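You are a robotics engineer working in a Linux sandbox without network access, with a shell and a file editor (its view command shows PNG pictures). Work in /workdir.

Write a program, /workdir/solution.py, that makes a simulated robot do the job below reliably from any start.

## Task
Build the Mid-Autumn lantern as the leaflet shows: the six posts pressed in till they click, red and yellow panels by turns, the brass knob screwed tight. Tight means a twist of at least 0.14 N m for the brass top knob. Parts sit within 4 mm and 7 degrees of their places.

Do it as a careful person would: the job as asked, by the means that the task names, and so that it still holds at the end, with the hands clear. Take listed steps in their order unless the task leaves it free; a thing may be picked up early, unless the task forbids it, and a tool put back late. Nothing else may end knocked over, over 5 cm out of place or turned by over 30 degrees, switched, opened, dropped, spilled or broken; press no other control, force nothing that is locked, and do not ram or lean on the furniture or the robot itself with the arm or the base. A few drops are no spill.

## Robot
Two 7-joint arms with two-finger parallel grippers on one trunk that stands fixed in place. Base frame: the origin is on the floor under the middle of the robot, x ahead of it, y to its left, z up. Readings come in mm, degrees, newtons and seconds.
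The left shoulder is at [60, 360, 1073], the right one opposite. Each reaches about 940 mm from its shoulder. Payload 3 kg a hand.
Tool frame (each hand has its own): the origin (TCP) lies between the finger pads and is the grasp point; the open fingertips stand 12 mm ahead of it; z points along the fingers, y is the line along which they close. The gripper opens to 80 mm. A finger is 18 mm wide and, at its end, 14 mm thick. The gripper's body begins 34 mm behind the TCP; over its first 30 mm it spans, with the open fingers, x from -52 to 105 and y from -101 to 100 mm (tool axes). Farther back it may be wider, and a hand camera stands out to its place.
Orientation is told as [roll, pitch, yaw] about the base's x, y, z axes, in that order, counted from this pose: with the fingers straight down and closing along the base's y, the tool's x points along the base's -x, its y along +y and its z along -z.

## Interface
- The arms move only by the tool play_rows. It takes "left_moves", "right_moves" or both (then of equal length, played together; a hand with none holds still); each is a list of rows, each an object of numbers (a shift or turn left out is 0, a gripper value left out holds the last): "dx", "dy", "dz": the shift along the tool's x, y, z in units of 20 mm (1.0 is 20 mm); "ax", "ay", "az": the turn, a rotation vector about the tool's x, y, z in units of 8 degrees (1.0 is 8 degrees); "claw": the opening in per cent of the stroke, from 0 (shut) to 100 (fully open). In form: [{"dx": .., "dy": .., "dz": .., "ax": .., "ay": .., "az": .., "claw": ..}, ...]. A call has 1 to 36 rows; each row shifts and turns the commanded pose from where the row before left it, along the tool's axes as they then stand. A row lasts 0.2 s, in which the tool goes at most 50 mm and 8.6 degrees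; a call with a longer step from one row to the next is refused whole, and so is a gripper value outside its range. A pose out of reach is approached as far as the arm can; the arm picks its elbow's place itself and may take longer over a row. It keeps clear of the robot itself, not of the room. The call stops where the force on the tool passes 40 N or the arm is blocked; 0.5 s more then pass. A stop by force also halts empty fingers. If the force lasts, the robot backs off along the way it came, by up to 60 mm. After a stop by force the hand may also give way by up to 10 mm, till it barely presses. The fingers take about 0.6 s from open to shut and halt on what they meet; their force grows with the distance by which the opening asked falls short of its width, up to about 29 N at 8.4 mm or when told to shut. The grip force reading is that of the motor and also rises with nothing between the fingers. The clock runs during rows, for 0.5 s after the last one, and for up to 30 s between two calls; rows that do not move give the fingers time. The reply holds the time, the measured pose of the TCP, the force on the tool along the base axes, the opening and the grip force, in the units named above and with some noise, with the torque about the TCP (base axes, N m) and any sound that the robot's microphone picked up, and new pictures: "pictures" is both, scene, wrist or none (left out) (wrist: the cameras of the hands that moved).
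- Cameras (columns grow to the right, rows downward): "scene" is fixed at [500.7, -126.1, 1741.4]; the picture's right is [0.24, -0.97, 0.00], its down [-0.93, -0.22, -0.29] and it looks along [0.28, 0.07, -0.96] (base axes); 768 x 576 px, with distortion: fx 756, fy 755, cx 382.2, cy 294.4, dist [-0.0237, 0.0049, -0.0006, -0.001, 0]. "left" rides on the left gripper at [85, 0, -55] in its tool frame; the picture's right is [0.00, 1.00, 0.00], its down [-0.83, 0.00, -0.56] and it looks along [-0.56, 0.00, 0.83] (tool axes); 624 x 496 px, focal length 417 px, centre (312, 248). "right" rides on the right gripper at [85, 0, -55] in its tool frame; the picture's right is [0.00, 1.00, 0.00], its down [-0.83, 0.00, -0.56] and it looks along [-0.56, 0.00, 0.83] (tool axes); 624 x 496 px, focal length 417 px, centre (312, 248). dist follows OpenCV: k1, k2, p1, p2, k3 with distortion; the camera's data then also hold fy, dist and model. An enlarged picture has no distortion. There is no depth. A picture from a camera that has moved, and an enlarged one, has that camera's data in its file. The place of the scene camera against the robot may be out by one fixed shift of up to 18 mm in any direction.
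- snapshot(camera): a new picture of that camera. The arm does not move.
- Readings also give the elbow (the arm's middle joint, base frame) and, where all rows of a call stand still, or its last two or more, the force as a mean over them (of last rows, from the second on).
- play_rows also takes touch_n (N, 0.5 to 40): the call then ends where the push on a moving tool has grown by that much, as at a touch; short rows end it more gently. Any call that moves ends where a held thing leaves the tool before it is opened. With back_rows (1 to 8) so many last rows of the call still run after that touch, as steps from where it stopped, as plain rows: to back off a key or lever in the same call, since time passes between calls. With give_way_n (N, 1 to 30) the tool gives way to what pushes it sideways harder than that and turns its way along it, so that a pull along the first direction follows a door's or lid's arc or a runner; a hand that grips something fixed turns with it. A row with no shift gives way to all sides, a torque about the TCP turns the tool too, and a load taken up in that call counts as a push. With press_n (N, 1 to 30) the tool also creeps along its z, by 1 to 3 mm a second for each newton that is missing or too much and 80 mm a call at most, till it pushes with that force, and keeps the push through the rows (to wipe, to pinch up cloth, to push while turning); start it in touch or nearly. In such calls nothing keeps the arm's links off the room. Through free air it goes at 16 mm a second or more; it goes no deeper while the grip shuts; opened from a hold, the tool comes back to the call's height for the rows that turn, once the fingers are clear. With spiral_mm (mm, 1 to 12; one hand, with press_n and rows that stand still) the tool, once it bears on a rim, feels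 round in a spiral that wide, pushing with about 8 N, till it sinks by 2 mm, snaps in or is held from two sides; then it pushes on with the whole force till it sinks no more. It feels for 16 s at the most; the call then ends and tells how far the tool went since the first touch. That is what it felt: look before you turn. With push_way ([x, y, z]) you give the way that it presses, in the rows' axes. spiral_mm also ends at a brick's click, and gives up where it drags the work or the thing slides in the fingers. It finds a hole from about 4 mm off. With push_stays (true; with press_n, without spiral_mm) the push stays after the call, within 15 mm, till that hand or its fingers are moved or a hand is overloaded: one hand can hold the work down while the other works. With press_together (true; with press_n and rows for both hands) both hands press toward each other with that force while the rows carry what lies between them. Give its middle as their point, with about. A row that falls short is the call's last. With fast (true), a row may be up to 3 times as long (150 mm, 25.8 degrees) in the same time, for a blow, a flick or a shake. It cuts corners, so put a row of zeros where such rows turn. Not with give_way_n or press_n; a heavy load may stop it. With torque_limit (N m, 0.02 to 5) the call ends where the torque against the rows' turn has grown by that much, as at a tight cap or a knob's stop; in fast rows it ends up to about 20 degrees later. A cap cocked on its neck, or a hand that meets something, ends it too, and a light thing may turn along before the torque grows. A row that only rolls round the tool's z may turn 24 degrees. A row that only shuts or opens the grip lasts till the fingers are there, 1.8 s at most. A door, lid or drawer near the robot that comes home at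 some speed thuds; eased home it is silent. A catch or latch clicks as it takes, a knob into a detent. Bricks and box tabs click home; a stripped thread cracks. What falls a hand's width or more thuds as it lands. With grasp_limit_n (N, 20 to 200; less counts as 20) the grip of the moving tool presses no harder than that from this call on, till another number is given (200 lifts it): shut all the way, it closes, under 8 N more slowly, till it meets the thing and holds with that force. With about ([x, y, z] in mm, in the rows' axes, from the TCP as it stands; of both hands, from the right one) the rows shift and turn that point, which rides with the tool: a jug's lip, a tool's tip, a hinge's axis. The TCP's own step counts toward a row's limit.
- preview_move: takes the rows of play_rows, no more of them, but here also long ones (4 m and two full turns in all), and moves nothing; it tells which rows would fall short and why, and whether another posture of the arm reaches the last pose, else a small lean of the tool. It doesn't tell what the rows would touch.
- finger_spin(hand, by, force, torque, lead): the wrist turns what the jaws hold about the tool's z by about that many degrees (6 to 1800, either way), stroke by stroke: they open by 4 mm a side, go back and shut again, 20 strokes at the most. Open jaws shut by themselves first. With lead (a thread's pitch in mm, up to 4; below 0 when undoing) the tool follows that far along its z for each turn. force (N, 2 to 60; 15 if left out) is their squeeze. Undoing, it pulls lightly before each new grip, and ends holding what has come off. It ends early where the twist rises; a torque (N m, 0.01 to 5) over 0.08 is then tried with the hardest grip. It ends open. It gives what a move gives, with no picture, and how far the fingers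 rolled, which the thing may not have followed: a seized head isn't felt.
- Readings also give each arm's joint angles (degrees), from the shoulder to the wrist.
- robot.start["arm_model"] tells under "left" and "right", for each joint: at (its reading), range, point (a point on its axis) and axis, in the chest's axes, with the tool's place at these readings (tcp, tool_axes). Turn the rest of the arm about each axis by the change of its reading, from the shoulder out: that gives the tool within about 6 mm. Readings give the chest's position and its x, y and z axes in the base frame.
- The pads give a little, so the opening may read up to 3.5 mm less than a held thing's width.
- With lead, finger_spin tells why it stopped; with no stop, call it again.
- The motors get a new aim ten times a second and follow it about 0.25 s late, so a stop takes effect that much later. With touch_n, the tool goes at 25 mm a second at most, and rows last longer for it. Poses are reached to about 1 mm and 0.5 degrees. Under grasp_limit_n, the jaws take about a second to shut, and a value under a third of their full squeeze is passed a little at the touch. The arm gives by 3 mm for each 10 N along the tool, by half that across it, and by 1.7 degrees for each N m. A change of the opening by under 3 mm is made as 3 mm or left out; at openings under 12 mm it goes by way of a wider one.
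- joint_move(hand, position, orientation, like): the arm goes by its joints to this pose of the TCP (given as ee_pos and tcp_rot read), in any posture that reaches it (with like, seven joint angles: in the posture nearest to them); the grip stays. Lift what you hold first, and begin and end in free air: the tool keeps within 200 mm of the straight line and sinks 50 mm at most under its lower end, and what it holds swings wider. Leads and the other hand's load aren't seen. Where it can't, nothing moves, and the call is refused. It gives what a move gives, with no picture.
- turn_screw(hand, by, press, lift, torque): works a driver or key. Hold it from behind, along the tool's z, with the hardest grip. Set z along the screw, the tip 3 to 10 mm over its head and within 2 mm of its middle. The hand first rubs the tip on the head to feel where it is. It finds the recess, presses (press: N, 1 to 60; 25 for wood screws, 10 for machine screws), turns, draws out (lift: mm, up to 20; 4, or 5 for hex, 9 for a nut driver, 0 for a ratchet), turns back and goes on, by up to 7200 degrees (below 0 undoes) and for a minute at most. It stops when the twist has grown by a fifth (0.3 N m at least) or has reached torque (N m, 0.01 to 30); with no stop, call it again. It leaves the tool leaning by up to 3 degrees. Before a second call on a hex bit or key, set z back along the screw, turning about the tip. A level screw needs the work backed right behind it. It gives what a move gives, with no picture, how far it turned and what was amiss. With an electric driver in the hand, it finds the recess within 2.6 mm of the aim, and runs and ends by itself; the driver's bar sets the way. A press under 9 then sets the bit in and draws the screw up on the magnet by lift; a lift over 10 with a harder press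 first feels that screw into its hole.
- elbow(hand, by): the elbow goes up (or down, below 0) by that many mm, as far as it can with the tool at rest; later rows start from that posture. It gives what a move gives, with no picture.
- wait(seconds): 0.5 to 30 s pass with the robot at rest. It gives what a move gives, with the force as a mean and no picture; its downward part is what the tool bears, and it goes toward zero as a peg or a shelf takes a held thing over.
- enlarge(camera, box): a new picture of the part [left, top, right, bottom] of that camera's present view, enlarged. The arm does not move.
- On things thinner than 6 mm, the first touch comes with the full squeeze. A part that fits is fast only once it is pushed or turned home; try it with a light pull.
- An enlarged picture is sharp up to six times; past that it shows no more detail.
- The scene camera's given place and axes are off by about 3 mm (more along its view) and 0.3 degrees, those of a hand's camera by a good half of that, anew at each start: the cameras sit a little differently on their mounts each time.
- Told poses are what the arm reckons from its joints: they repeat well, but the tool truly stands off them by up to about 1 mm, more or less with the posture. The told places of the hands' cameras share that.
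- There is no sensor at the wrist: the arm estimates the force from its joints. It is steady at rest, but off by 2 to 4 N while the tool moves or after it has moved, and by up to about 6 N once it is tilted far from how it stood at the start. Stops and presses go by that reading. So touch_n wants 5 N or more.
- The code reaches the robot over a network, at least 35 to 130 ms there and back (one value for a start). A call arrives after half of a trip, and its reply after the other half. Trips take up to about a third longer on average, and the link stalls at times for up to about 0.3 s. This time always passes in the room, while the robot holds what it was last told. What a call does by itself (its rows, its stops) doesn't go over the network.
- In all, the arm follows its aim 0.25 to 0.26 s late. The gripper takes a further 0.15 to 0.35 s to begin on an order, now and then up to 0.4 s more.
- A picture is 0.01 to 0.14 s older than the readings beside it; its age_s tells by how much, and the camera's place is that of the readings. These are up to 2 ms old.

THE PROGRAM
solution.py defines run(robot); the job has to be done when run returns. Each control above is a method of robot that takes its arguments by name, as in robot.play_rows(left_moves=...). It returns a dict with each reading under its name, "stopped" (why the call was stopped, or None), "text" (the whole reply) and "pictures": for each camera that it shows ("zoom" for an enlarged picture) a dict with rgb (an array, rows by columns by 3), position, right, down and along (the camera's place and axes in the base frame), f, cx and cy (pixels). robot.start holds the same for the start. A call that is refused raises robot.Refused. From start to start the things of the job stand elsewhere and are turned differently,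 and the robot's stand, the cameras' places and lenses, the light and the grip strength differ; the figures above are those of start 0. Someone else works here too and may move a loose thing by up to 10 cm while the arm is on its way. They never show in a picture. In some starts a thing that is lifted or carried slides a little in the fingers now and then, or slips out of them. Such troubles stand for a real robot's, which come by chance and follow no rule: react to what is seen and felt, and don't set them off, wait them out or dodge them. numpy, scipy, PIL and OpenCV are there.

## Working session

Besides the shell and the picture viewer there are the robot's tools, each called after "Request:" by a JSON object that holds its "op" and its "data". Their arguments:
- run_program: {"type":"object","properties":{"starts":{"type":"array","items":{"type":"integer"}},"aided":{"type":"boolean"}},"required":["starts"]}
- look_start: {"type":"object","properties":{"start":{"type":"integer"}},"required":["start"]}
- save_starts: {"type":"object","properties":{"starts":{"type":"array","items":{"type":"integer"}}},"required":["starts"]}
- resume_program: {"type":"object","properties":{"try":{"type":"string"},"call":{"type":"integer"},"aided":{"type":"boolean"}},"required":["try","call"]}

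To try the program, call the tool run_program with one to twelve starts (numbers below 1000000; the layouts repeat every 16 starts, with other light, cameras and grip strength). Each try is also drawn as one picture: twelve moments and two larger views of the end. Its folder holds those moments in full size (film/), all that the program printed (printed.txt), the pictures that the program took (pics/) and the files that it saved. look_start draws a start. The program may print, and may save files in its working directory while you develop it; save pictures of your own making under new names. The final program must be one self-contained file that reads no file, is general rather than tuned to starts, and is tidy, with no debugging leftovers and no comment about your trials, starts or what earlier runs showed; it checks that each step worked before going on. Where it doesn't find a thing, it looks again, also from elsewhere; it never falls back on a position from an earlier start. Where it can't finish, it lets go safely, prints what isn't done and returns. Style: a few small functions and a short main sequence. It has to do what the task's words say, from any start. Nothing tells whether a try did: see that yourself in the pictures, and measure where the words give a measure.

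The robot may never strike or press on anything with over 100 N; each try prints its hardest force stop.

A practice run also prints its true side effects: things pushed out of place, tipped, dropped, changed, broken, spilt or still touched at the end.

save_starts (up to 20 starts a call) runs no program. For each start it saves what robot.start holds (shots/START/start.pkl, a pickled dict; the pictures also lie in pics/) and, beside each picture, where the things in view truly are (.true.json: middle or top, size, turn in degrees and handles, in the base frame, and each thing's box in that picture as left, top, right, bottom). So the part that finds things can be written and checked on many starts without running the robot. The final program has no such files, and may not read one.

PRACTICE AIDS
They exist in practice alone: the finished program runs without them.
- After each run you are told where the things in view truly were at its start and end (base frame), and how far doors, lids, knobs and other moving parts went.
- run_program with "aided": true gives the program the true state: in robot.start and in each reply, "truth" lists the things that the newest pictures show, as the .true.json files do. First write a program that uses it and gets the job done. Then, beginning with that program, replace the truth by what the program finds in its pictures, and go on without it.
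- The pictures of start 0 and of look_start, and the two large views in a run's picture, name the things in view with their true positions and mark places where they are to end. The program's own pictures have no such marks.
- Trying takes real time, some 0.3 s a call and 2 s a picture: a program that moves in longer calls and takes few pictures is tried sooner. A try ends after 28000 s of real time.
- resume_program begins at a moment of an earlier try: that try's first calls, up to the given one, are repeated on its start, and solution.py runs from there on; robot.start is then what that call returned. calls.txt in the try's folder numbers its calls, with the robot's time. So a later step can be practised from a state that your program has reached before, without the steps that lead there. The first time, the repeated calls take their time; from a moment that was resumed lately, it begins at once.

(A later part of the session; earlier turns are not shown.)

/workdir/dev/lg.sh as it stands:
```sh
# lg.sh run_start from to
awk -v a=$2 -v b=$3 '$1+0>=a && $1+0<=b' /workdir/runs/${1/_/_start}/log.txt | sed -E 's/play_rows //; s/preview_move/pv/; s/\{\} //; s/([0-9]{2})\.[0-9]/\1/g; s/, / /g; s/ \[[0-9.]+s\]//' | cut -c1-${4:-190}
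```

Request:
{"op": "run_program", "data": {"starts": [128,129,130,131,132,133,134,135,136,137,138,139]}}

```text
start 128: the program ran to its end; ended at 1265 s after 667 calls; force stops 0; side effects: none; picture: runs/053_start128/film.png
truly, at the start (base frame, mm): lantern base middle [824.0, -41.0, 822.0], turned -94.0 degrees; red silk panel middle [626.0, -97.0, 790.0], turned 9.0 degrees; yellow silk panel middle [644.0, -207.0, 790.0], turned 9.0 degrees; red silk panel middle [632.0, -132.0, 790.0], turned 9.0 degrees; shadow drum middle [664.0, 267.0, 759.0], turned 13.0 degrees; yellow silk panel middle [650.0, -244.0, 790.0], turned 9.0 degrees; red silk panel middle [638.0, -169.0, 790.0], turned 9.0 degrees; yellow silk panel middle [657.0, -284.0, 790.0], turned 9.0 degrees; green lantern roof middle [805.0, 195.0, 741.0], turned -90.0 degrees; electric candle middle [674.0, 192.0, 762.0], turned 8.0 degrees; six-sided top frame middle [655.0, 75.0, 727.0], turned -90.0 degrees; bamboo post middle [755.0, -202.0, 797.0], turned 3.0 degrees; bamboo post middle [757.0, -244.0, 797.0], turned 3.0 degrees; bamboo post middle [759.0, -286.0, 797.0], turned 3.0 degrees; bamboo post middle [761.0, -328.0, 797.0], turned 3.0 degrees; bamboo post middle [763.0, -370.0, 797.0], turned 3.0 degrees
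truly, at the end (base frame, mm): lantern base middle [638.0, 40.0, 822.0], turned -165.0 degrees; red silk panel middle [600.0, 0.0, 794.0], turned -45.0 degrees; yellow silk panel middle [655.0, -21.0, 794.0], turned 15.0 degrees; red silk panel middle [699.0, 23.0, 794.0], turned -105.0 degrees; shadow drum middle [639.0, 40.0, 797.0], turned 30.0 degrees; yellow silk panel middle [585.0, 54.0, 794.0], turned -105.0 degrees; red silk panel middle [623.0, 100.0, 794.0], turned 15.0 degrees; yellow silk panel middle [683.0, 83.0, 794.0], turned -45.0 degrees; green lantern roof middle [638.0, 40.0, 891.0], turned 8.0 degrees; electric candle middle [639.0, 40.0, 778.0], turned -126.0 degrees; six-sided top frame middle [638.0, 39.0, 863.0], turned -105.0 degrees; bamboo post middle [573.0, 22.0, 802.0], turned -90.0 degrees; bamboo post middle [590.0, 88.0, 802.0], turned -90.0 degrees; bamboo post middle [656.0, 105.0, 802.0], turned -90.0 degrees; brass top knob middle [638.0, 40.0, 928.0], turned 108.0 degrees; toffee middle [612.0, -540.0, 728.0], turned -90.0 degrees
The lantern is built. call 667

start 129: the program ran to its end; ended at 1671 s after 824 calls; force stops 0; side effects: none; picture: runs/053_start129/film.png
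truly, at the start (base frame, mm): lantern base middle [814.0, -40.0, 822.0], turned -92.0 degrees; red silk panel middle [684.0, -170.0, 790.0], turned 6.0 degrees; yellow silk panel middle [696.0, -281.0, 790.0], turned 6.0 degrees; red silk panel middle [688.0, -205.0, 790.0], turned 6.0 degrees; shadow drum middle [609.0, 240.0, 759.0], turned 25.0 degrees; yellow silk panel middle [700.0, -319.0, 790.0], turned 6.0 degrees; red silk panel middle [692.0, -243.0, 790.0], turned 6.0 degrees; yellow silk panel middle [704.0, -359.0, 790.0], turned 6.0 degrees; green lantern roof middle [805.0, 195.0, 741.0], turned -90.0 degrees; electric candle middle [686.0, 281.0, 762.0], turned 160.0 degrees; six-sided top frame middle [632.0, 75.0, 727.0], turned -88.0 degrees; bamboo post middle [851.0, -194.0, 797.0], turned -4.0 degrees; bamboo post middle [848.0, -236.0, 797.0], turned -4.0 degrees; bamboo post middle [844.0, -277.0, 797.0], turned -4.0 degrees; bamboo post middle [841.0, -319.0, 797.0], turned -4.0 degrees; bamboo post middle [838.0, -361.0, 797.0], turned -4.0 degrees
truly, at the end (base frame, mm): lantern base middle [634.0, -57.0, 822.0], turned 104.0 degrees; red silk panel middle [580.0, -70.0, 794.0], turned -76.0 degrees; shadow drum middle [634.0, -57.0, 797.0], turned -163.0 degrees; yellow silk panel middle [595.0, -17.0, 794.0], turned -136.0 degrees; red silk panel middle [678.0, -101.0, 794.0], turned -136.0 degrees; yellow silk panel middle [617.0, -117.0, 794.0], turned 164.0 degrees; green lantern roof middle [633.0, -57.0, 891.0], turned 77.0 degrees; electric candle middle [634.0, -57.0, 778.0], turned 90.0 degrees; six-sided top frame middle [634.0, -58.0, 863.0], turned -16.0 degrees; bamboo post middle [651.0, -123.0, 802.0], turned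 -135.0 degrees; bamboo post middle [585.0, -104.0, 802.0], turned 165.0 degrees; bamboo post middle [569.0, -38.0, 802.0], turned -106.0 degrees; brass top knob middle [634.0, -57.0, 928.0], turned -135.0 degrees; toffee middle [612.0, -540.0, 728.0], turned -90.0 degrees; black lead middle [632.0, 512.0, 723.0]; nougat middle [696.0, -540.0, 728.0], turned -90.0 degrees
Could not put on the drum: the left arm did not get there: stopped in row 13 (left hand): the held thing left the tool; the comman call 60
Could not put on the drum: the fingers met something on the way down. call 114
The lantern is built. call 824

start 130: the program ran to its end; ended at 1254 s after 660 calls; force stops 0; side effects: none; picture: runs/053_start130/film.png
truly, at the start (base frame, mm): lantern base middle [812.0, -80.0, 822.0], turned -90.0 degrees; red silk panel middle [676.0, -186.0, 790.0], turned -21.0 degrees; yellow silk panel middle [635.0, -290.0, 790.0], turned -21.0 degrees; red silk panel middle [663.0, -219.0, 790.0], turned -21.0 degrees; shadow drum middle [757.0, 324.0, 759.0], turned -176.0 degrees; yellow silk panel middle [621.0, -325.0, 790.0], turned -21.0 degrees; red silk panel middle [649.0, -254.0, 790.0], turned -21.0 degrees; yellow silk panel middle [606.0, -363.0, 790.0], turned -21.0 degrees; green lantern roof middle [805.0, 145.0, 741.0], turned -90.0 degrees; electric candle middle [680.0, 253.0, 762.0], turned -50.0 degrees; six-sided top frame middle [616.0, 107.0, 727.0], turned -159.0 degrees; bamboo post middle [870.0, -220.0, 797.0], turned -6.0 degrees; bamboo post middle [866.0, -262.0, 797.0], turned -6.0 degrees; bamboo post middle [861.0, -304.0, 797.0], turned -6.0 degrees; bamboo post middle [857.0, -345.0, 797.0], turned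 -6.0 degrees; bamboo post middle [853.0, -387.0, 797.0], turned -6.0 degrees
truly, at the end (base frame, mm): lantern base middle [636.0, -50.0, 822.0], turned 38.0 degrees; red silk panel middle [602.0, -6.0, 794.0], turned 38.0 degrees; yellow silk panel middle [582.0, -58.0, 794.0], turned 98.0 degrees; red silk panel middle [698.0, -41.0, 794.0], turned -82.0 degrees; shadow drum middle [637.0, -50.0, 797.0], turned -171.0 degrees; yellow silk panel middle [670.0, -93.0, 794.0], turned 38.0 degrees; red silk panel middle [616.0, -101.0, 794.0], turned 158.0 degrees; green lantern roof middle [635.0, -50.0, 891.0], turned 19.0 degrees; electric candle middle [636.0, -50.0, 778.0], turned 173.0 degrees; six-sided top frame middle [635.0, -50.0, 863.0], turned -82.0 degrees; bamboo post middle [699.0, -75.0, 802.0], turned -172.0 degrees; bamboo post middle [646.0, -117.0, 802.0], turned 70.0 degrees; bamboo post middle [583.0, -92.0, 802.0], turned 70.0 degrees; bamboo post middle [573.0, -24.0, 802.0], turned 24.0 degrees; brass top knob middle [636.0, -50.0, 928.0], turned -79.0 degrees; black lead middle [632.0, 462.0, 723.0]
The lantern is built. call 660

start 131: the program ran to its end; ended at 1277 s after 675 calls; force stops 0; side effects: none; picture: runs/053_start131/film.png
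truly, at the start (base frame, mm): lantern base middle [817.0, -45.0, 822.0], turned -87.0 degrees; red silk panel middle [727.0, -219.0, 790.0], turned -19.0 degrees; yellow silk panel middle [690.0, -325.0, 790.0], turned -19.0 degrees; red silk panel middle [715.0, -253.0, 790.0], turned -19.0 degrees; shadow drum middle [672.0, 384.0, 759.0], turned 96.0 degrees; yellow silk panel middle [678.0, -361.0, 790.0], turned -19.0 degrees; red silk panel middle [703.0, -289.0, 790.0], turned -19.0 degrees; yellow silk panel middle [665.0, -399.0, 790.0], turned -19.0 degrees; green lantern roof middle [805.0, 195.0, 741.0], turned -90.0 degrees; electric candle middle [596.0, 238.0, 762.0], turned -6.0 degrees; six-sided top frame middle [640.0, 90.0, 727.0], turned -80.0 degrees; bamboo post middle [863.0, -194.0, 797.0], turned -14.0 degrees; bamboo post middle [853.0, -235.0, 797.0], turned -14.0 degrees; bamboo post middle [842.0, -275.0, 797.0], turned -14.0 degrees; bamboo post middle [832.0, -316.0, 797.0], turned -14.0 degrees; bamboo post middle [822.0, -357.0, 797.0], turned -14.0 degrees
truly, at the end (base frame, mm): lantern base middle [632.0, -101.0, 822.0], turned -22.0 degrees; red silk panel middle [656.0, -43.0, 794.0], turned 158.0 degrees; yellow silk panel middle [613.0, -152.0, 794.0], turned 158.0 degrees; red silk panel middle [667.0, -144.0, 794.0], turned 38.0 degrees; shadow drum middle [632.0, -101.0, 797.0], turned -169.0 degrees; yellow silk panel middle [687.0, -93.0, 794.0], turned 98.0 degrees; red silk panel middle [571.0, -111.0, 794.0], turned 98.0 degrees; yellow silk panel middle [593.0, -52.0, 794.0], turned 38.0 degrees; green lantern roof middle [632.0, -100.0, 891.0], turned -55.0 degrees; electric candle middle [632.0, -101.0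, 778.0], turned 109.0 degrees; six-sided top frame middle [633.0, -100.0, 863.0], turned 158.0 degrees; bamboo post middle [696.0, -126.0, 802.0], turned 113.0 degrees; bamboo post middle [642.0, -168.0, 802.0], turned 98.0 degrees; bamboo post middle [579.0, -143.0, 802.0], turned -6.0 degrees; bamboo post middle [569.0, -76.0, 802.0], turned -6.0 degrees; bamboo post middle [623.0, -34.0, 802.0], turned 23.0 degrees
The lantern is built. call 675

start 132: the program ran to its end; ended at 1487 s after 748 calls; force stops 0; side effects: none; picture: runs/053_start132/film.png
truly, at the start (base frame, mm): lantern base middle [815.0, -23.0, 822.0], turned -92.0 degrees; red silk panel middle [676.0, -141.0, 790.0], turned -19.0 degrees; yellow silk panel middle [640.0, -247.0, 790.0], turned -19.0 degrees; red silk panel middle [665.0, -175.0, 790.0], turned -19.0 degrees; shadow drum middle [655.0, 227.0, 759.0], turned -7.0 degrees; yellow silk panel middle [628.0, -283.0, 790.0], turned -19.0 degrees; red silk panel middle [653.0, -211.0, 790.0], turned -19.0 degrees; yellow silk panel middle [615.0, -321.0, 790.0], turned -19.0 degrees; green lantern roof middle [805.0, 195.0, 741.0], turned -90.0 degrees; electric candle middle [783.0, 384.0, 762.0], turned -22.0 degrees; six-sided top frame middle [628.0, 50.0, 727.0], turned 6.0 degrees; bamboo post middle [863.0, -195.0, 797.0], turned -11.0 degrees; bamboo post middle [855.0, -237.0, 797.0], turned -11.0 degrees; bamboo post middle [847.0, -278.0, 797.0], turned -11.0 degrees; bamboo post middle [839.0, -319.0, 797.0], turned -11.0 degrees; bamboo post middle [832.0, -360.0, 797.0], turned -11.0 degrees
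truly, at the end (base frame, mm): lantern base middle [633.0, -14.0, 822.0], turned -132.0 degrees; red silk panel middle [621.0, -75.0, 794.0], turned 168.0 degrees; yellow silk panel middle [674.0, -50.0, 794.0], turned 48.0 degrees; green lantern roof middle [632.0, -15.0, 891.0], turned 174.0 degrees; bamboo post middle [654.0, -79.0, 802.0], turned 64.0 degrees; bamboo post middle [699.0, -28.0, 802.0], turned -87.0 degrees; brass top knob middle [633.0, -14.0, 928.0], turned -166.0 degrees; toffee middle [612.0, -540.0, 728.0], turned -90.0 degrees; black lead middle [632.0, 512.0, 723.0]; nougat middle [696.0, -540.0, 728.0], turned -90.0 degrees; black plug middle [721.0, 466.0, 726.0], turned -90.0 degrees; black plug middle [720.0, 558.0, 725.0], turned -90.0 degrees; panel rack middle [649.0, -223.0, 736.0], turned -108.0 degrees
Could not screw the knob tight: the left arm did not get there: stopped in row 5 (left hand): the held thing left the tool; the co call 562
The lantern is built. call 748

start 133: the program ran to its end; ended at 1381 s after 728 calls; force stops 0; side effects: none; picture: runs/053_start133/film.png
truly, at the start (base frame, mm): lantern base middle [802.0, 35.0, 822.0], turned -86.0 degrees; red silk panel middle [636.0, -138.0, 790.0], turned 0.0 degrees; yellow silk panel middle [635.0, -250.0, 790.0], turned 0.0 degrees; red silk panel middle [635.0, -174.0, 790.0], turned 0.0 degrees; shadow drum middle [747.0, 374.0, 759.0], turned -13.0 degrees; yellow silk panel middle [635.0, -288.0, 790.0], turned 0.0 degrees; red silk panel middle [635.0, -212.0, 790.0], turned 0.0 degrees; yellow silk panel middle [635.0, -328.0, 790.0], turned 0.0 degrees; green lantern roof middle [805.0, 245.0, 741.0], turned -90.0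 degrees; electric candle middle [632.0, 411.0, 762.0], turned -35.0 degrees; six-sided top frame middle [635.0, 139.0, 727.0], turned 92.0 degrees; bamboo post middle [750.0, -140.0, 797.0], turned 30.0 degrees; bamboo post middle [771.0, -176.0, 797.0], turned 30.0 degrees; bamboo post middle [792.0, -212.0, 797.0], turned 30.0 degrees; bamboo post middle [813.0, -249.0, 797.0], turned 30.0 degrees; bamboo post middle [834.0, -285.0, 797.0], turned 30.0 degrees
truly, at the end (base frame, mm): lantern base middle [634.0, -12.0, 822.0], turned 98.0 degrees; red silk panel middle [579.0, -20.0, 794.0], turned 98.0 degrees; yellow silk panel middle [613.0, -63.0, 794.0], turned 158.0 degrees; yellow silk panel middle [696.0, -3.0, 794.0], turned 98.0 degrees; red silk panel middle [673.0, -60.0, 794.0], turned -142.0 degrees; green lantern roof middle [633.0, -11.0, 891.0], turned 63.0 degrees; six-sided top frame middle [634.0, -12.0, 863.0], turned -82.0 degrees; bamboo post middle [644.0, -79.0, 802.0], turned -51.0 degrees; bamboo post middle [581.0, -54.0, 802.0], turned -126.0 degrees; bamboo post middle [571.0, 13.0, 802.0], turned -51.0 degrees; brass top knob middle [634.0, -12.0, 928.0], turned -129.0 degrees; toffee middle [612.0, -490.0, 728.0], turned -90.0 degrees; black lead middle [632.0, 562.0, 723.0]; nougat middle [696.0, -490.0, 728.0], turned -90.0 degrees; black plug middle [721.0, 516.0, 726.0], turned -90.0 degrees; panel rack middle [634.0, -232.0, 736.0], turned -91.0 degrees
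Could not press in post 4: the right arm did not get there: stopped in row 4 (right hand): the held thing left the tool; the comma call 239
The lantern is built. call 728

start 134: the program ran to its end; ended at 1179 s after 641 calls; force stops 0; side effects: none; picture: runs/053_start134/film.png
truly, at the start (base frame, mm): lantern base middle [818.0, -138.0, 822.0], turned -92.0 degrees; red silk panel middle [687.0, -274.0, 790.0], turned -18.0 degrees; yellow silk panel middle [653.0, -380.0, 790.0], turned -18.0 degrees; red silk panel middle [676.0, -308.0, 790.0], turned -18.0 degrees; shadow drum middle [612.0, 216.0, 759.0], turned 99.0 degrees; yellow silk panel middle [641.0, -416.0, 790.0], turned -18.0 degrees; red silk panel middle [664.0, -344.0, 790.0], turned -18.0 degrees; yellow silk panel middle [628.0, -454.0, 790.0], turned -18.0 degrees; green lantern roof middle [805.0, 95.0, 741.0], turned -90.0 degrees; electric candle middle [618.0, 82.0, 762.0], turned 127.0 degrees; six-sided top frame middle [652.0, -44.0, 727.0], turned -90.0 degrees; bamboo post middle [792.0, -267.0, 797.0], turned 0.0 degrees; bamboo post middle [792.0, -309.0, 797.0], turned 0.0 degrees; bamboo post middle [792.0, -351.0, 797.0], turned 0.0 degrees; bamboo post middle [792.0, -393.0, 797.0], turned 0.0 degrees; bamboo post middle [792.0, -435.0, 797.0], turned 0.0 degrees
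truly, at the end (base frame, mm): lantern base middle [631.0, -103.0, 822.0], turned 41.0 degrees; red silk panel middle [570.0, -116.0, 794.0], turned 101.0 degrees; yellow silk panel middle [685.0, -93.0, 794.0], turned 101.0 degrees; red silk panel middle [667.0, -145.0, 794.0], turned 41.0 degrees; shadow drum middle [631.0, -103.0, 797.0], turned 147.0 degrees; yellow silk panel middle [590.0, -56.0, 794.0], turned -139.0 degrees; yellow silk panel middle [613.0, -156.0, 794.0], turned 161.0 degrees; green lantern roof middle [631.0, -102.0, 891.0], turned 17.0 degrees; electric candle middle [632.0, -103.0, 778.0], turned -100.0 degrees; six-sided top frame middle [631.0, -104.0, 863.0], turned -139.0 degrees; bamboo post middle [618.0, -36.0, 802.0], turned 161.0 degrees; bamboo post middle [695.0, -126.0, 802.0], turned 116.0 degrees; bamboo post middle [644.0, -170.0, 802.0], turned 115.0 degrees; bamboo post middle [579.0, -147.0, 802.0], turned 116.0 degrees; bamboo post middle [567.0, -81.0, 802.0], turned 146.0 degrees; brass top knob middle [631.0, -103.0, 928.0], turned 9.0 degrees
The lantern is built. call 641

start 135: the program ran to its end; ended at 1418 s after 717 calls; force stops 0; side effects: none; picture: runs/053_start135/film.png
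truly, at the start (base frame, mm): lantern base middle [822.0, -95.0, 822.0], turned -85.0 degrees; red silk panel middle [667.0, -301.0, 790.0], turned 17.0 degrees; yellow silk panel middle [699.0, -408.0, 790.0], turned 17.0 degrees; red silk panel middle [677.0, -335.0, 790.0], turned 17.0 degrees; shadow drum middle [718.0, 284.0, 759.0], turned 148.0 degrees; yellow silk panel middle [710.0, -445.0, 790.0], turned 17.0 degrees; red silk panel middle [688.0, -372.0, 790.0], turned 17.0 degrees; yellow silk panel middle [721.0, -483.0, 790.0], turned 17.0 degrees; green lantern roof middle [805.0, 145.0, 741.0], turned -90.0 degrees; electric candle middle [586.0, 184.0, 762.0], turned 128.0 degrees; six-sided top frame middle [631.0, 47.0, 727.0], turned -86.0 degrees; bamboo post middle [841.0, -221.0, 797.0], turned 0.0 degrees; bamboo post middle [842.0, -263.0, 797.0], turned 0.0 degrees; bamboo post middle [842.0, -305.0, 797.0], turned 0.0 degrees; bamboo post middle [842.0, -347.0, 797.0], turned 0.0 degrees; bamboo post middle [843.0, -389.0, 797.0], turned 0.0 degrees
truly, at the end (base frame, mm): lantern base middle [634.0, -102.0, 822.0], turned -133.0 degrees; red silk panel middle [575.0, -122.0, 794.0], turned -73.0 degrees; yellow silk panel middle [623.0, -157.0, 794.0], turned -13.0 degrees; red silk panel middle [646.0, -48.0, 794.0], turned -13.0 degrees; shadow drum middle [634.0, -103.0, 797.0], turned -13.0 degrees; yellow silk panel middle [687.0, -85.0, 794.0], turned -73.0 degrees; red silk panel middle [681.0, -144.0, 794.0], turned 47.0 degrees; green lantern roof middle [635.0, -102.0, 891.0], turned -156.0 degrees; electric candle middle [634.0, -102.0, 778.0], turned 169.0 degrees; six-sided top frame middle [635.0, -103.0, 863.0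], turned 48.0 degrees; bamboo post middle [588.0, -152.0, 802.0], turned 3.0 degrees; bamboo post middle [568.0, -88.0, 802.0], turned -100.0 degrees; bamboo post middle [655.0, -167.0, 802.0], turned -70.0 degrees; brass top knob middle [634.0, -102.0, 928.0], turned -34.0 degrees; black lead middle [632.0, 462.0, 723.0]; toffee middle [612.0, -590.0, 728.0], turned -90.0 degrees
The lantern is built. call 717

start 136: the program ran to its end; ended at 1420 s after 741 calls; force stops 0; side effects: none; picture: runs/053_start136/film.png
truly, at the start (base frame, mm): lantern base middle [821.0, -21.0, 822.0], turned -85.0 degrees; red silk panel middle [667.0, -126.0, 790.0], turned 5.0 degrees; yellow silk panel middle [677.0, -238.0, 790.0], turned 5.0 degrees; red silk panel middle [670.0, -162.0, 790.0], turned 5.0 degrees; shadow drum middle [741.0, 347.0, 759.0], turned 46.0 degrees; yellow silk panel middle [680.0, -275.0, 790.0], turned 5.0 degrees; red silk panel middle [673.0, -200.0, 790.0], turned 5.0 degrees; yellow silk panel middle [683.0, -315.0, 790.0], turned 5.0 degrees; green lantern roof middle [790.0, 192.0, 741.0], turned -83.0 degrees; electric candle middle [617.0, 229.0, 762.0], turned 157.0 degrees; six-sided top frame middle [610.0, 50.0, 727.0], turned 93.0 degrees; bamboo post middle [767.0, -213.0, 797.0], turned 8.0 degrees; bamboo post middle [773.0, -255.0, 797.0], turned 8.0 degrees; bamboo post middle [779.0, -296.0, 797.0], turned 8.0 degrees; bamboo post middle [785.0, -338.0, 797.0], turned 8.0 degrees; bamboo post middle [792.0, -380.0, 797.0], turned 8.0 degrees
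truly, at the end (base frame, mm): lantern base middle [631.0, -7.0, 822.0], turned 107.0 degrees; red silk panel middle [645.0, 54.0, 794.0], turned 167.0 degrees; shadow drum middle [631.0, -7.0, 797.0], turned 135.0 degrees; green lantern roof middle [631.0, -7.0, 891.0], turned 86.0 degrees; six-sided top frame middle [631.0, -7.0, 863.0], turned -73.0 degrees; bamboo post middle [678.0, 43.0, 802.0], turned 121.0 degrees; brass top knob middle [631.0, -7.0, 928.0], turned -88.0 degrees; toffee middle [612.0, -540.0, 728.0], turned -90.0 degrees; black lead middle [632.0, 512.0, 723.0]; nougat middle [696.0, -540.0, 728.0], turned -90.0 degrees; black plug middle [721.0, 466.0, 726.0], turned -90.0 degrees; black plug middle [720.0, 558.0, 725.0], turned -90.0 degrees
Could not put on the drum: it is not between the fingers. call 58
The lantern is built. call 741

start 137: the program ran to its end; ended at 1415 s after 741 calls; force stops 0; side effects: none; picture: runs/053_start137/film.png
truly, at the start (base frame, mm): lantern base middle [820.0, -20.0, 822.0], turned -89.0 degrees; red silk panel middle [664.0, -170.0, 790.0], turned -7.0 degrees; yellow silk panel middle [649.0, -281.0, 790.0], turned -7.0 degrees; red silk panel middle [659.0, -205.0, 790.0], turned -7.0 degrees; shadow drum middle [639.0, 410.0, 759.0], turned 101.0 degrees; yellow silk panel middle [644.0, -318.0, 790.0], turned -7.0 degrees; red silk panel middle [654.0, -243.0, 790.0], turned -7.0 degrees; yellow silk panel middle [639.0, -358.0, 790.0], turned -7.0 degrees; green lantern roof middle [805.0, 195.0, 741.0], turned -90.0 degrees; electric candle middle [693.0, 316.0, 762.0], turned 148.0 degrees; six-sided top frame middle [655.0, 75.0, 727.0], turned -90.0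 degrees; bamboo post middle [762.0, -216.0, 797.0], turned 22.0 degrees; bamboo post middle [778.0, -255.0, 797.0], turned 22.0 degrees; bamboo post middle [793.0, -294.0, 797.0], turned 22.0 degrees; bamboo post middle [809.0, -333.0, 797.0], turned 22.0 degrees; bamboo post middle [825.0, -372.0, 797.0], turned 22.0 degrees
truly, at the end (base frame, mm): lantern base middle [635.0, -41.0, 822.0], turned 36.0 degrees; yellow silk panel middle [668.0, -86.0, 794.0], turned 36.0 degrees; green lantern roof middle [636.0, -41.0, 891.0], turned 14.0 degrees; six-sided top frame middle [636.0, -41.0, 863.0], turned 36.0 degrees; bamboo post middle [697.0, -69.0, 802.0], turned -10.0 degrees; bamboo post middle [642.0, -109.0, 802.0], turned 50.0 degrees; brass top knob middle [635.0, -41.0, 928.0], turned 101.0 degrees; toffee middle [612.0, -540.0, 728.0], turned -90.0 degrees; black lead middle [632.0, 512.0, 723.0]; nougat middle [696.0, -540.0, 728.0], turned -90.0 degrees; black plug middle [721.0, 466.0, 726.0], turned -90.0 degrees; panel rack middle [652.0, -259.0, 736.0], turned -97.0 degrees; black plug middle [720.0, 558.0, 725.0], turned -90.0 degrees
Could not bring the base within reach: the fingers met something on the way down. call 83
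The lantern is built. call 741

start 138: the program ran to its end; ended at 454 s after 211 calls; force stops 0; side effects: none; picture: runs/053_start138/film.png
truly, at the start (base frame, mm): lantern base middle [822.0, -39.0, 822.0], turned -91.0 degrees; red silk panel middle [649.0, -221.0, 790.0], turned 18.0 degrees; yellow silk panel middle [684.0, -327.0, 790.0], turned 18.0 degrees; red silk panel middle [660.0, -255.0, 790.0], turned 18.0 degrees; shadow drum middle [714.0, 381.0, 759.0], turned -73.0 degrees; yellow silk panel middle [695.0, -363.0, 790.0], turned 18.0 degrees; red silk panel middle [672.0, -291.0, 790.0], turned 18.0 degrees; yellow silk panel middle [708.0, -401.0, 790.0], turned 18.0 degrees; green lantern roof middle [805.0, 195.0, 741.0], turned -90.0 degrees; electric candle middle [624.0, 165.0, 762.0], turned 69.0 degrees; six-sided top frame middle [643.0, 35.0, 727.0], turned -82.0 degrees; bamboo post middle [822.0, -179.0, 797.0], turned 2.0 degrees; bamboo post middle [823.0, -221.0, 797.0], turned 2.0 degrees; bamboo post middle [824.0, -263.0, 797.0], turned 2.0 degrees; bamboo post middle [825.0, -305.0, 797.0], turned 2.0 degrees; bamboo post middle [826.0, -347.0, 797.0], turned 2.0 degrees
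truly, at the end (base frame, mm): lantern base middle [647.0, -95.0, 822.0], turned -90.0 degrees; red silk panel middle [649.0, -221.0, 790.0], turned 18.0 degrees; yellow silk panel middle [684.0, -327.0, 790.0], turned 18.0 degrees; red silk panel middle [660.0, -255.0, 790.0], turned 18.0 degrees; shadow drum middle [647.0, -95.0, 797.0], turned -133.0 degrees; yellow silk panel middle [695.0, -363.0, 790.0], turned 18.0 degrees; red silk panel middle [672.0, -291.0, 790.0], turned 18.0 degrees; yellow silk panel middle [708.0, -401.0, 790.0], turned 18.0 degrees; green lantern roof middle [805.0, 195.0, 741.0], turned -90.0 degrees; electric candle middle [647.0, -95.0, 778.0], turned -177.0 degrees; six-sided top frame middle [629.0, 99.0, 727.0], turned 60.0 degrees; bamboo post middle [822.0, -179.0, 797.0], turned 2.0 degrees; bamboo post middle [823.0, -221.0, 797.0], turned 2.0 degrees; bamboo post middle [824.0, -263.0, 797.0], turned 2.0 degrees; bamboo post middle [825.0, -305.0, 797.0], turned 2.0 degrees; bamboo post middle [826.0, -347.0, 797.0], turned 2.0 degrees
Could not bring the base within reach: the left arm did not get there: stopped in row 4 (left hand): the held thing left the tool; call 113
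Could not bring the base within reach: it met something on the way down. call 190
Could not bring the base within reach: it met something on the way down. call 192
Could not bring the base within reach: it met something on the way down. call 194
Could not bring the base within reach: it met something on the way down. call 196
Could not bring the base within reach: it met something on the way down. call 198
Could not bring the base within reach: it met something on the way down. call 200
Could not bring the base within reach: it met something on the way down. call 202
While withdrawing: it met something on the way down. call 204
Not done: bring the base within reach, check the right camera, press in post 1, press in post 2, press in post 3, press in post 4, call 211

start 139: the program ran to its end; ended at 1503 s after 741 calls; force stops 0; side effects: none; picture: runs/053_start139/film.png
truly, at the start (base frame, mm): lantern base middle [816.0, -74.0, 822.0], turned -90.0 degrees; red silk panel middle [683.0, -251.0, 790.0], turned -10.0 degrees; yellow silk panel middle [664.0, -362.0, 790.0], turned -10.0 degrees; red silk panel middle [677.0, -287.0, 790.0], turned -10.0 degrees; shadow drum middle [666.0, 279.0, 759.0], turned 52.0 degrees; yellow silk panel middle [658.0, -399.0, 790.0], turned -10.0 degrees; red silk panel middle [671.0, -324.0, 790.0], turned -10.0 degrees; yellow silk panel middle [651.0, -439.0, 790.0], turned -10.0 degrees; green lantern roof middle [805.0, 145.0, 741.0], turned -90.0 degrees; electric candle middle [662.0, 142.0, 762.0], turned -82.0 degrees; six-sided top frame middle [652.0, 19.0, 727.0], turned -88.0 degrees; bamboo post middle [786.0, -250.0, 797.0], turned 8.0 degrees; bamboo post middle [791.0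, -292.0, 797.0], turned 8.0 degrees; bamboo post middle [797.0, -334.0, 797.0], turned 8.0 degrees; bamboo post middle [802.0, -375.0, 797.0], turned 8.0 degrees; bamboo post middle [808.0, -417.0, 797.0], turned 8.0 degrees
truly, at the end (base frame, mm): lantern base middle [629.0, -96.0, 822.0], turned 116.0 degrees; red silk panel middle [681.0, -131.0, 794.0], turned 56.0 degrees; yellow silk panel middle [626.0, -151.0, 794.0], turned 176.0 degrees; red silk panel middle [573.0, -124.0, 794.0], turned -64.0 degrees; shadow drum middle [629.0, -96.0, 797.0], turned -171.0 degrees; green lantern roof middle [629.0, -96.0, 891.0], turned 80.0 degrees; bamboo post middle [697.0, -101.0, 802.0], turned 131.0 degrees; bamboo post middle [659.0, -157.0, 802.0], turned 41.0 degrees; bamboo post middle [591.0, -152.0, 802.0], turned 161.0 degrees; brass top knob middle [629.0, -96.0, 928.0], turned 43.0 degrees; black lead middle [632.0, 462.0, 723.0]; toffee middle [612.0, -590.0, 728.0], turned -90.0 degrees; panel rack middle [667.0, -346.0, 736.0], turned -100.0 degrees; black plug middle [721.0, 416.0, 726.0], turned -90.0 degrees; black plug middle [720.0, 508.0, 725.0], turned -90.0 degrees; nougat middle [696.0, -590.0, 728.0], turned -90.0 degrees
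Could not put on the drum: it is not between the fingers. call 57
The lantern is built. call 741
```

```bash
cd /workdir; grep -n "" runs/053_start138/full.txt | sed -n 20,80p | cut -c1-220; bash dev/lg.sh 053_138 170 212
```

```text
20:== 3 put on the drum call 48 t 96.8 #48
21:plan drum left [ 0 84  0 45 15 20  0  0] [6.7, 3.8] [ 710.   378.8  804.  -105.5   45.     0. ] [ 821.07  -36.2   846.   -165.46   45.     -0.  ] #50
22:   measured drum 0.97 [-3.68  2.98  0.  ] #53
23:picked drum 14.9 [-0.3   0.92  0.13] #57
24:   measured drum 0.98 [ 0.03 -0.2   0.78] #61
25:   measured base 0.98 [ 0.01 -0.12  0.  ] #62
26:   short -0.3204343492282078 [-0.3, -0.3, 0.6] #69
27:   measured base 0.95 [-0.13 -0.8   0.  ] #72
28:   measured drum 0.78 [0.71 0.21 0.  ] #73
29:== 4 bring the base within reach call 73 t 142.0 #73
30:way [727.75 -63.47 720.  ] [635. -90. 720.] [19. 28. 34. 33. 34. 36. 39. 40. 42. 45. 47. 49. 49. 51. 50. 43. 37. 33. 30. 30. 30. 30. 30. 30.] #73
31:plan frame left [34.  13.5  0.   0.   6.2 14.   0.   0. ] [11.2, 11.2] [ 616.16   13.97  733.48 -141.48    0.      0.  ] [664.  100.  733.5  -0.    0.    0. ] #75
32:   measured frame 0.94 [-0.36 -0.09  0.  ] #77
33:picked frame 7.1 [ 1.11 -0.46 -0.68] #81
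34:      postures [0.61, 0.72, 0.62, 0.65] #105
35:   located knob 0.72 [695.27 -80.1  731.  ] tilt 90 heading -12 #105
36:plan knob left [  5.85   9.5    0.   110.    21.    14.     0.     0.  ] [8.6, 9.2] [ 692.63  -79.53  736.85 -192.15   20.      0.  ] [680.   239.5  736.85 -90.    20.     0.  ] #107
37:picked knob 21.4 [ 0.19 -0.97  0.43] #112
38:Could not bring the base within reach: the left arm did not get there: stopped in row 4 (left hand): the held thing left the tool; call 113
39:   again base 0.91 0.92 [819.19 -38.24] 2 #130
40:   again frame 1.0 1.0 [631.3 101.3] 2 #130
41:   again panel rack 0.77 0.78 [ 677.5 -308.1] 2 #130
42:   again post rack 0.94 0.95 [ 825. -280.] 6 #130
43:   again roof 0.9 0.9 [807.  194.4] 3 #130
44:      postures [0.67, 0.69, 0.6, 0.65] #148
45:   hunted knob 0.69 [692.86 -81.29 731.  ] tilt 90 #148
46:      postures [0.6, 0.72, 0.63, 0.66] #164
47:   located knob 0.72 [693.   -81.21 731.  ] tilt 90 heading -18 #164
48:way [727.75 -63.47 720.  ] [635. -90. 720.] [19. 28. 34. 33. 34. 36. 39. 40. 42. 45. 47. 49. 49. 51. 50. 43. 37. 33. 30. 30. 30. 30. 30. 30.] #164
49:plan knob left [  -5.85    9.5     0.   -110.     21.     14.      0.      0.  ] [8.6, 9.2] [690.43 -80.35 736.85 -18.49 -20.    -0.  ] [680.   240.5  736.85 -90.   -20.     0.  ] #166
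50:picked knob 20.8 [0.68 0.5  0.23] #172
51:plan base left [  0.  190.  180.   35.    4.7  25.    0.    0. ] [6.9, 7.7] [ 820.49  -36.94  910.   -210.48   35.      0.  ] [ 635.    -90.    910.   -199.85   35.      0.  ] #182
52:picked base 4.6 [-0.31 -0.67  0.15] #187
53:Could not bring the base within reach: it met something on the way down. call 190
54:Could not bring the base within reach: it met something on the way down. call 192
55:Could not bring the base within reach: it met something on the way down. call 194
56:Could not bring the base within reach: it met something on the way down. call 196
57:Could not bring the base within reach: it met something on the way down. call 198
58:Could not bring the base within reach: it met something on the way down. call 200
59:Could not bring the base within reach: it met something on the way down. call 202
60:While withdrawing: it met something on the way down. call 204
61:Not done: bring the base within reach, check the right camera, press in post 1, press in post 2, press in post 3, press in post 4, call 211
170 l 10 {'touch_n': 12} t385 [690 -80 769] [-0.1 -20 -18] F[0.5 -0.9 0.7] w35 g0.1 q[35 56 -1.3 83 -12 21 27]  
171 l 4 {'touch_n': 6} t387 [690 -81 737] [-0.1 -20 -18] F[-0.3 -0.4 1.7] w35 g0.1 q[36 61 -1.7 80 -12 19 27]  
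172 l 3 t388 [690 -81 737] [-0.1 -20 -18] F[-0.3 -0.3 1.9] w20 g29 q[36 60 -1.7 80 -12 19 27]  
173 l 4 t390 [690 -80 762] [-0.1 -20 -18] F[-0.8 -0.2 -2.0] w20 g30 q[36 57 -1.4 82 -12 20 27]  
174 l pv 7 every row is in reach
175 l 30 t396 [682 240 761] [0.1 -20 -90] F[-1.2 1.3 0.0] w20 g30 q[-25 49 33 107 -10 29 -83]  
176 l 3 t398 [680 240 762] [0.1 -20 -90] F[-0.3 1.2 -1.1] w20 g30 q[-25 49 33 108 -10 28 -83]  
177 l 3 {'touch_n': 12} t399 [680 240 757] [0.1 -20 -90] F[-0.1 1.2 0.9] w20 g30 q[-25 50 33 107 -10 28 -83]  
178 l 7 {'touch_n': 6} t401 [680 240 737] [0.1 -20 -90] F[-0.6 1.1 3.4] w20 g30 q[-24 52 32 106 -11 27 -83]  
179 l 6 t403 [680 240 736] [0.1 -20 -90] F[-1.0 1.8 0.4] w34 g0.0 q[-24 52 32 106 -11 27 -83]  
180 l 8 t405 [680 240 955] [0.1 -20 -90] F[-0.6 1.2 -1.4] w34 g0.1 q[-35 28 46 110 -0.5 46 -83]  
181 l pv 9 every row is in reach
182 l pv 9 every row is in reach
183 l 28 t412 [820 -37 955] [0.1 34 149] F[-0.5 -0.1 -0.2] w34 g0.0 q[-0.1 61 43 66 -53 33 -158]  
184 l 3 t413 [820 -37 955] [0.1 34 149] F[-0.5 -0.1 -0.1] w29 g0.1 q[-0.1 61 43 66 -53 33 -158]  
185 l 3 {'touch_n': 12} t415 [820 -37 941] [0.1 34 149] F[0.3 0.5 2.0] w29 g0.0 q[0.3 62 42 66 -54 32 -158]  
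186 l 4 {'touch_n': 6} t417 [820 -37 910] [0.1 34 149] F[-0.7 -0.4 0.0] w29 g0.1 q[0.5 65 42 66 -57 30 -156]  
187 l 3 t419 [820 -37 910] [0.0 34 149] F[-1.6 -0.1 -0.3] w4.6 g30 q[0.6 65 42 66 -57 30 -156]  
188 l 15 t422 [634 -90 925] [0.0 35 160] F[-0.9 -0.1 0.2] w3.8 g30 q[7.7 37 32 102 -73 25 -107]  
189 l 6 {'touch_n': 6} t423 [634 -89 925] [0.0 35 160] F[-1.2 0.2 0.3] w3.8 g30 q[7.7 37 32 102 -73 25 -107] stopped in row 3 (left hand): the force on the tool changed by as much as was ask
190 l 6 {'touch_n': 6} t424 [634 -89 925] [0.0 35 160] F[-1.2 0.3 -0.2] w3.8 g29 q[7.8 37 32 102 -73 25 -107] stopped in row 3 (left hand): the force on the tool changed by as much as was as
191 l 6 {'touch_n': 6} t425 [634 -89 925] [0.0 35 160] F[-0.8 0.2 -0.4] w3.8 g30 q[7.8 37 32 102 -73 25 -107] stopped in row 2 (left hand): the force on the tool changed by as much as was as
192 l 6 {'touch_n': 6} t426 [634 -90 925] [0.0 35 160] F[-1.3 0.3 -1.0] w3.8 g29 q[7.9 37 32 102 -73 25 -107] stopped in row 3 (left hand): the force on the tool changed by as much as was as
193 l 6 {'touch_n': 6} t427 [634 -90 925] [0.0 35 160] F[-1.2 0.6 -1.3] w3.8 g29 q[8.0 37 32 102 -73 24 -107] stopped in row 2 (left hand): the force on the tool changed by as much as was as
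194 l 6 {'touch_n': 6} t428 [634 -89 925] [0.0 35 160] F[-1.4 0.6 -0.9] w3.8 g30 q[8.0 37 32 102 -73 24 -107] stopped in row 3 (left hand): the force on the tool changed by as much as was as
195 l 6 {'touch_n': 6} t429 [634 -89 925] [0.0 35 160] F[0.3 -0.1 -1.1] w3.8 g29 q[8.1 37 32 102 -73 24 -107] stopped in row 3 (left hand): the force on the tool changed by as much as was as
196 l 6 {'touch_n': 6} t430 [634 -89 925] [0.0 35 160] F[-0.4 0.9 -0.7] w4.0 g30 q[8.1 37 32 102 -73 24 -107] stopped in row 2 (left hand): the force on the tool changed by as much as was as
197 l 6 {'touch_n': 6} t432 [634 -89 925] [0.0 35 160] F[-0.9 0.8 -0.2] w4.0 g30 q[8.2 37 32 102 -73 24 -107] stopped in row 3 (left hand): the force on the tool changed by as much as was as
198 l 6 {'touch_n': 6} t433 [634 -89 925] [0.0 35 160] F[-0.3 0.4 -0.9] w4.0 g30 q[8.2 37 32 102 -73 24 -107] stopped in row 3 (left hand): the force on the tool changed by as much as was as
199 l 6 {'touch_n': 6} t434 [634 -89 925] [0.0 35 160] F[-1.2 0.8 -0.2] w4.0 g29 q[8.3 37 32 102 -73 24 -107] stopped in row 2 (left hand): the force on the tool changed by as much as was as
200 l 6 {'touch_n': 6} t435 [634 -89 925] [0.0 35 160] F[-0.9 0.5 0.4] w4.0 g30 q[8.3 37 31 102 -73 24 -107] stopped in row 2 (left hand): the force on the tool changed by as much as was ask
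201 l 6 {'touch_n': 6} t436 [634 -90 925] [0.0 35 160] F[-0.8 0.5 -0.3] w4.0 g29 q[8.4 37 31 102 -73 24 -107] stopped in row 2 (left hand): the force on the tool changed by as much as was as
202 l 6 {'touch_n': 6} t437 [634 -89 925] [0.0 35 159] F[-0.5 0.3 -0.2] w4.0 g29 q[8.4 37 31 102 -73 24 -107] stopped in row 2 (left hand): the force on the tool changed by as much as was as
203 l 6 {'touch_n': 6} t438 [634 -89 925] [0.0 35 160] F[-0.3 0.0 -0.6] w4.0 g30 q[8.5 37 31 102 -73 24 -107] stopped in row 2 (left hand): the force on the tool changed by as much as was as
204 l 6 {'touch_n': 6} t439 [634 -89 925] [0.0 35 160] F[-0.7 0.5 -0.8] w4.0 g29 q[8.5 37 31 102 -73 24 -107] stopped in row 2 (left hand): the force on the tool changed by as much as was as
205 l 3 t440 [635 -90 925] [0.0 35 160] F[-0.3 0.4 -1.1] w8.0 g0.1 q[8.6 37 31 101 -73 24 -107]  
206 l 3 t441 [634 -90 964] [0.0 35 160] F[0.3 0.7 -1.4] w8.0 g0.1 q[6.2 33 34 103 -67 26 -112]  
207 l 36 t449 [479 448 1082] [-0.2 0.2 0.1] F[0.4 -0.9 1.3] w8.0 g0.0 q[-45 -24 31 138 14 63 -23]  
208 l 1 t450 [479 448 1082] [-0.1 0.2 0.0] F[0.1 -0.7 1.3] w8.0 g0.1 q[-45 -24 31 138 14 63 -23]  
209 l 3 t451 [480 450 1080] [0.3 -0.1 0.0] F[0.3 -0.5 1.7] w8.0 g0.0 q[-46 -24 31 139 13 62 -23]  
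210 l joint_move 0 {'hand': 'left' 'position': [480 450 1080] 'orientation': [0 0 0] 'like': [0 -20 0 140 0 60 0]} t453 [480 450 1080] [-0.1 -0.1 0.0] F[-0.9 -0.2 0.6] w8.0 g0.1 q[-4.6 -21 -
211 r 3 t454 [479 -449 1079] [0.0 0.2 0.1] F[1.2 0.2 -0.8] w80 g0.1 q[-20 -21 7.4 139 3.0 61 -14]  
```

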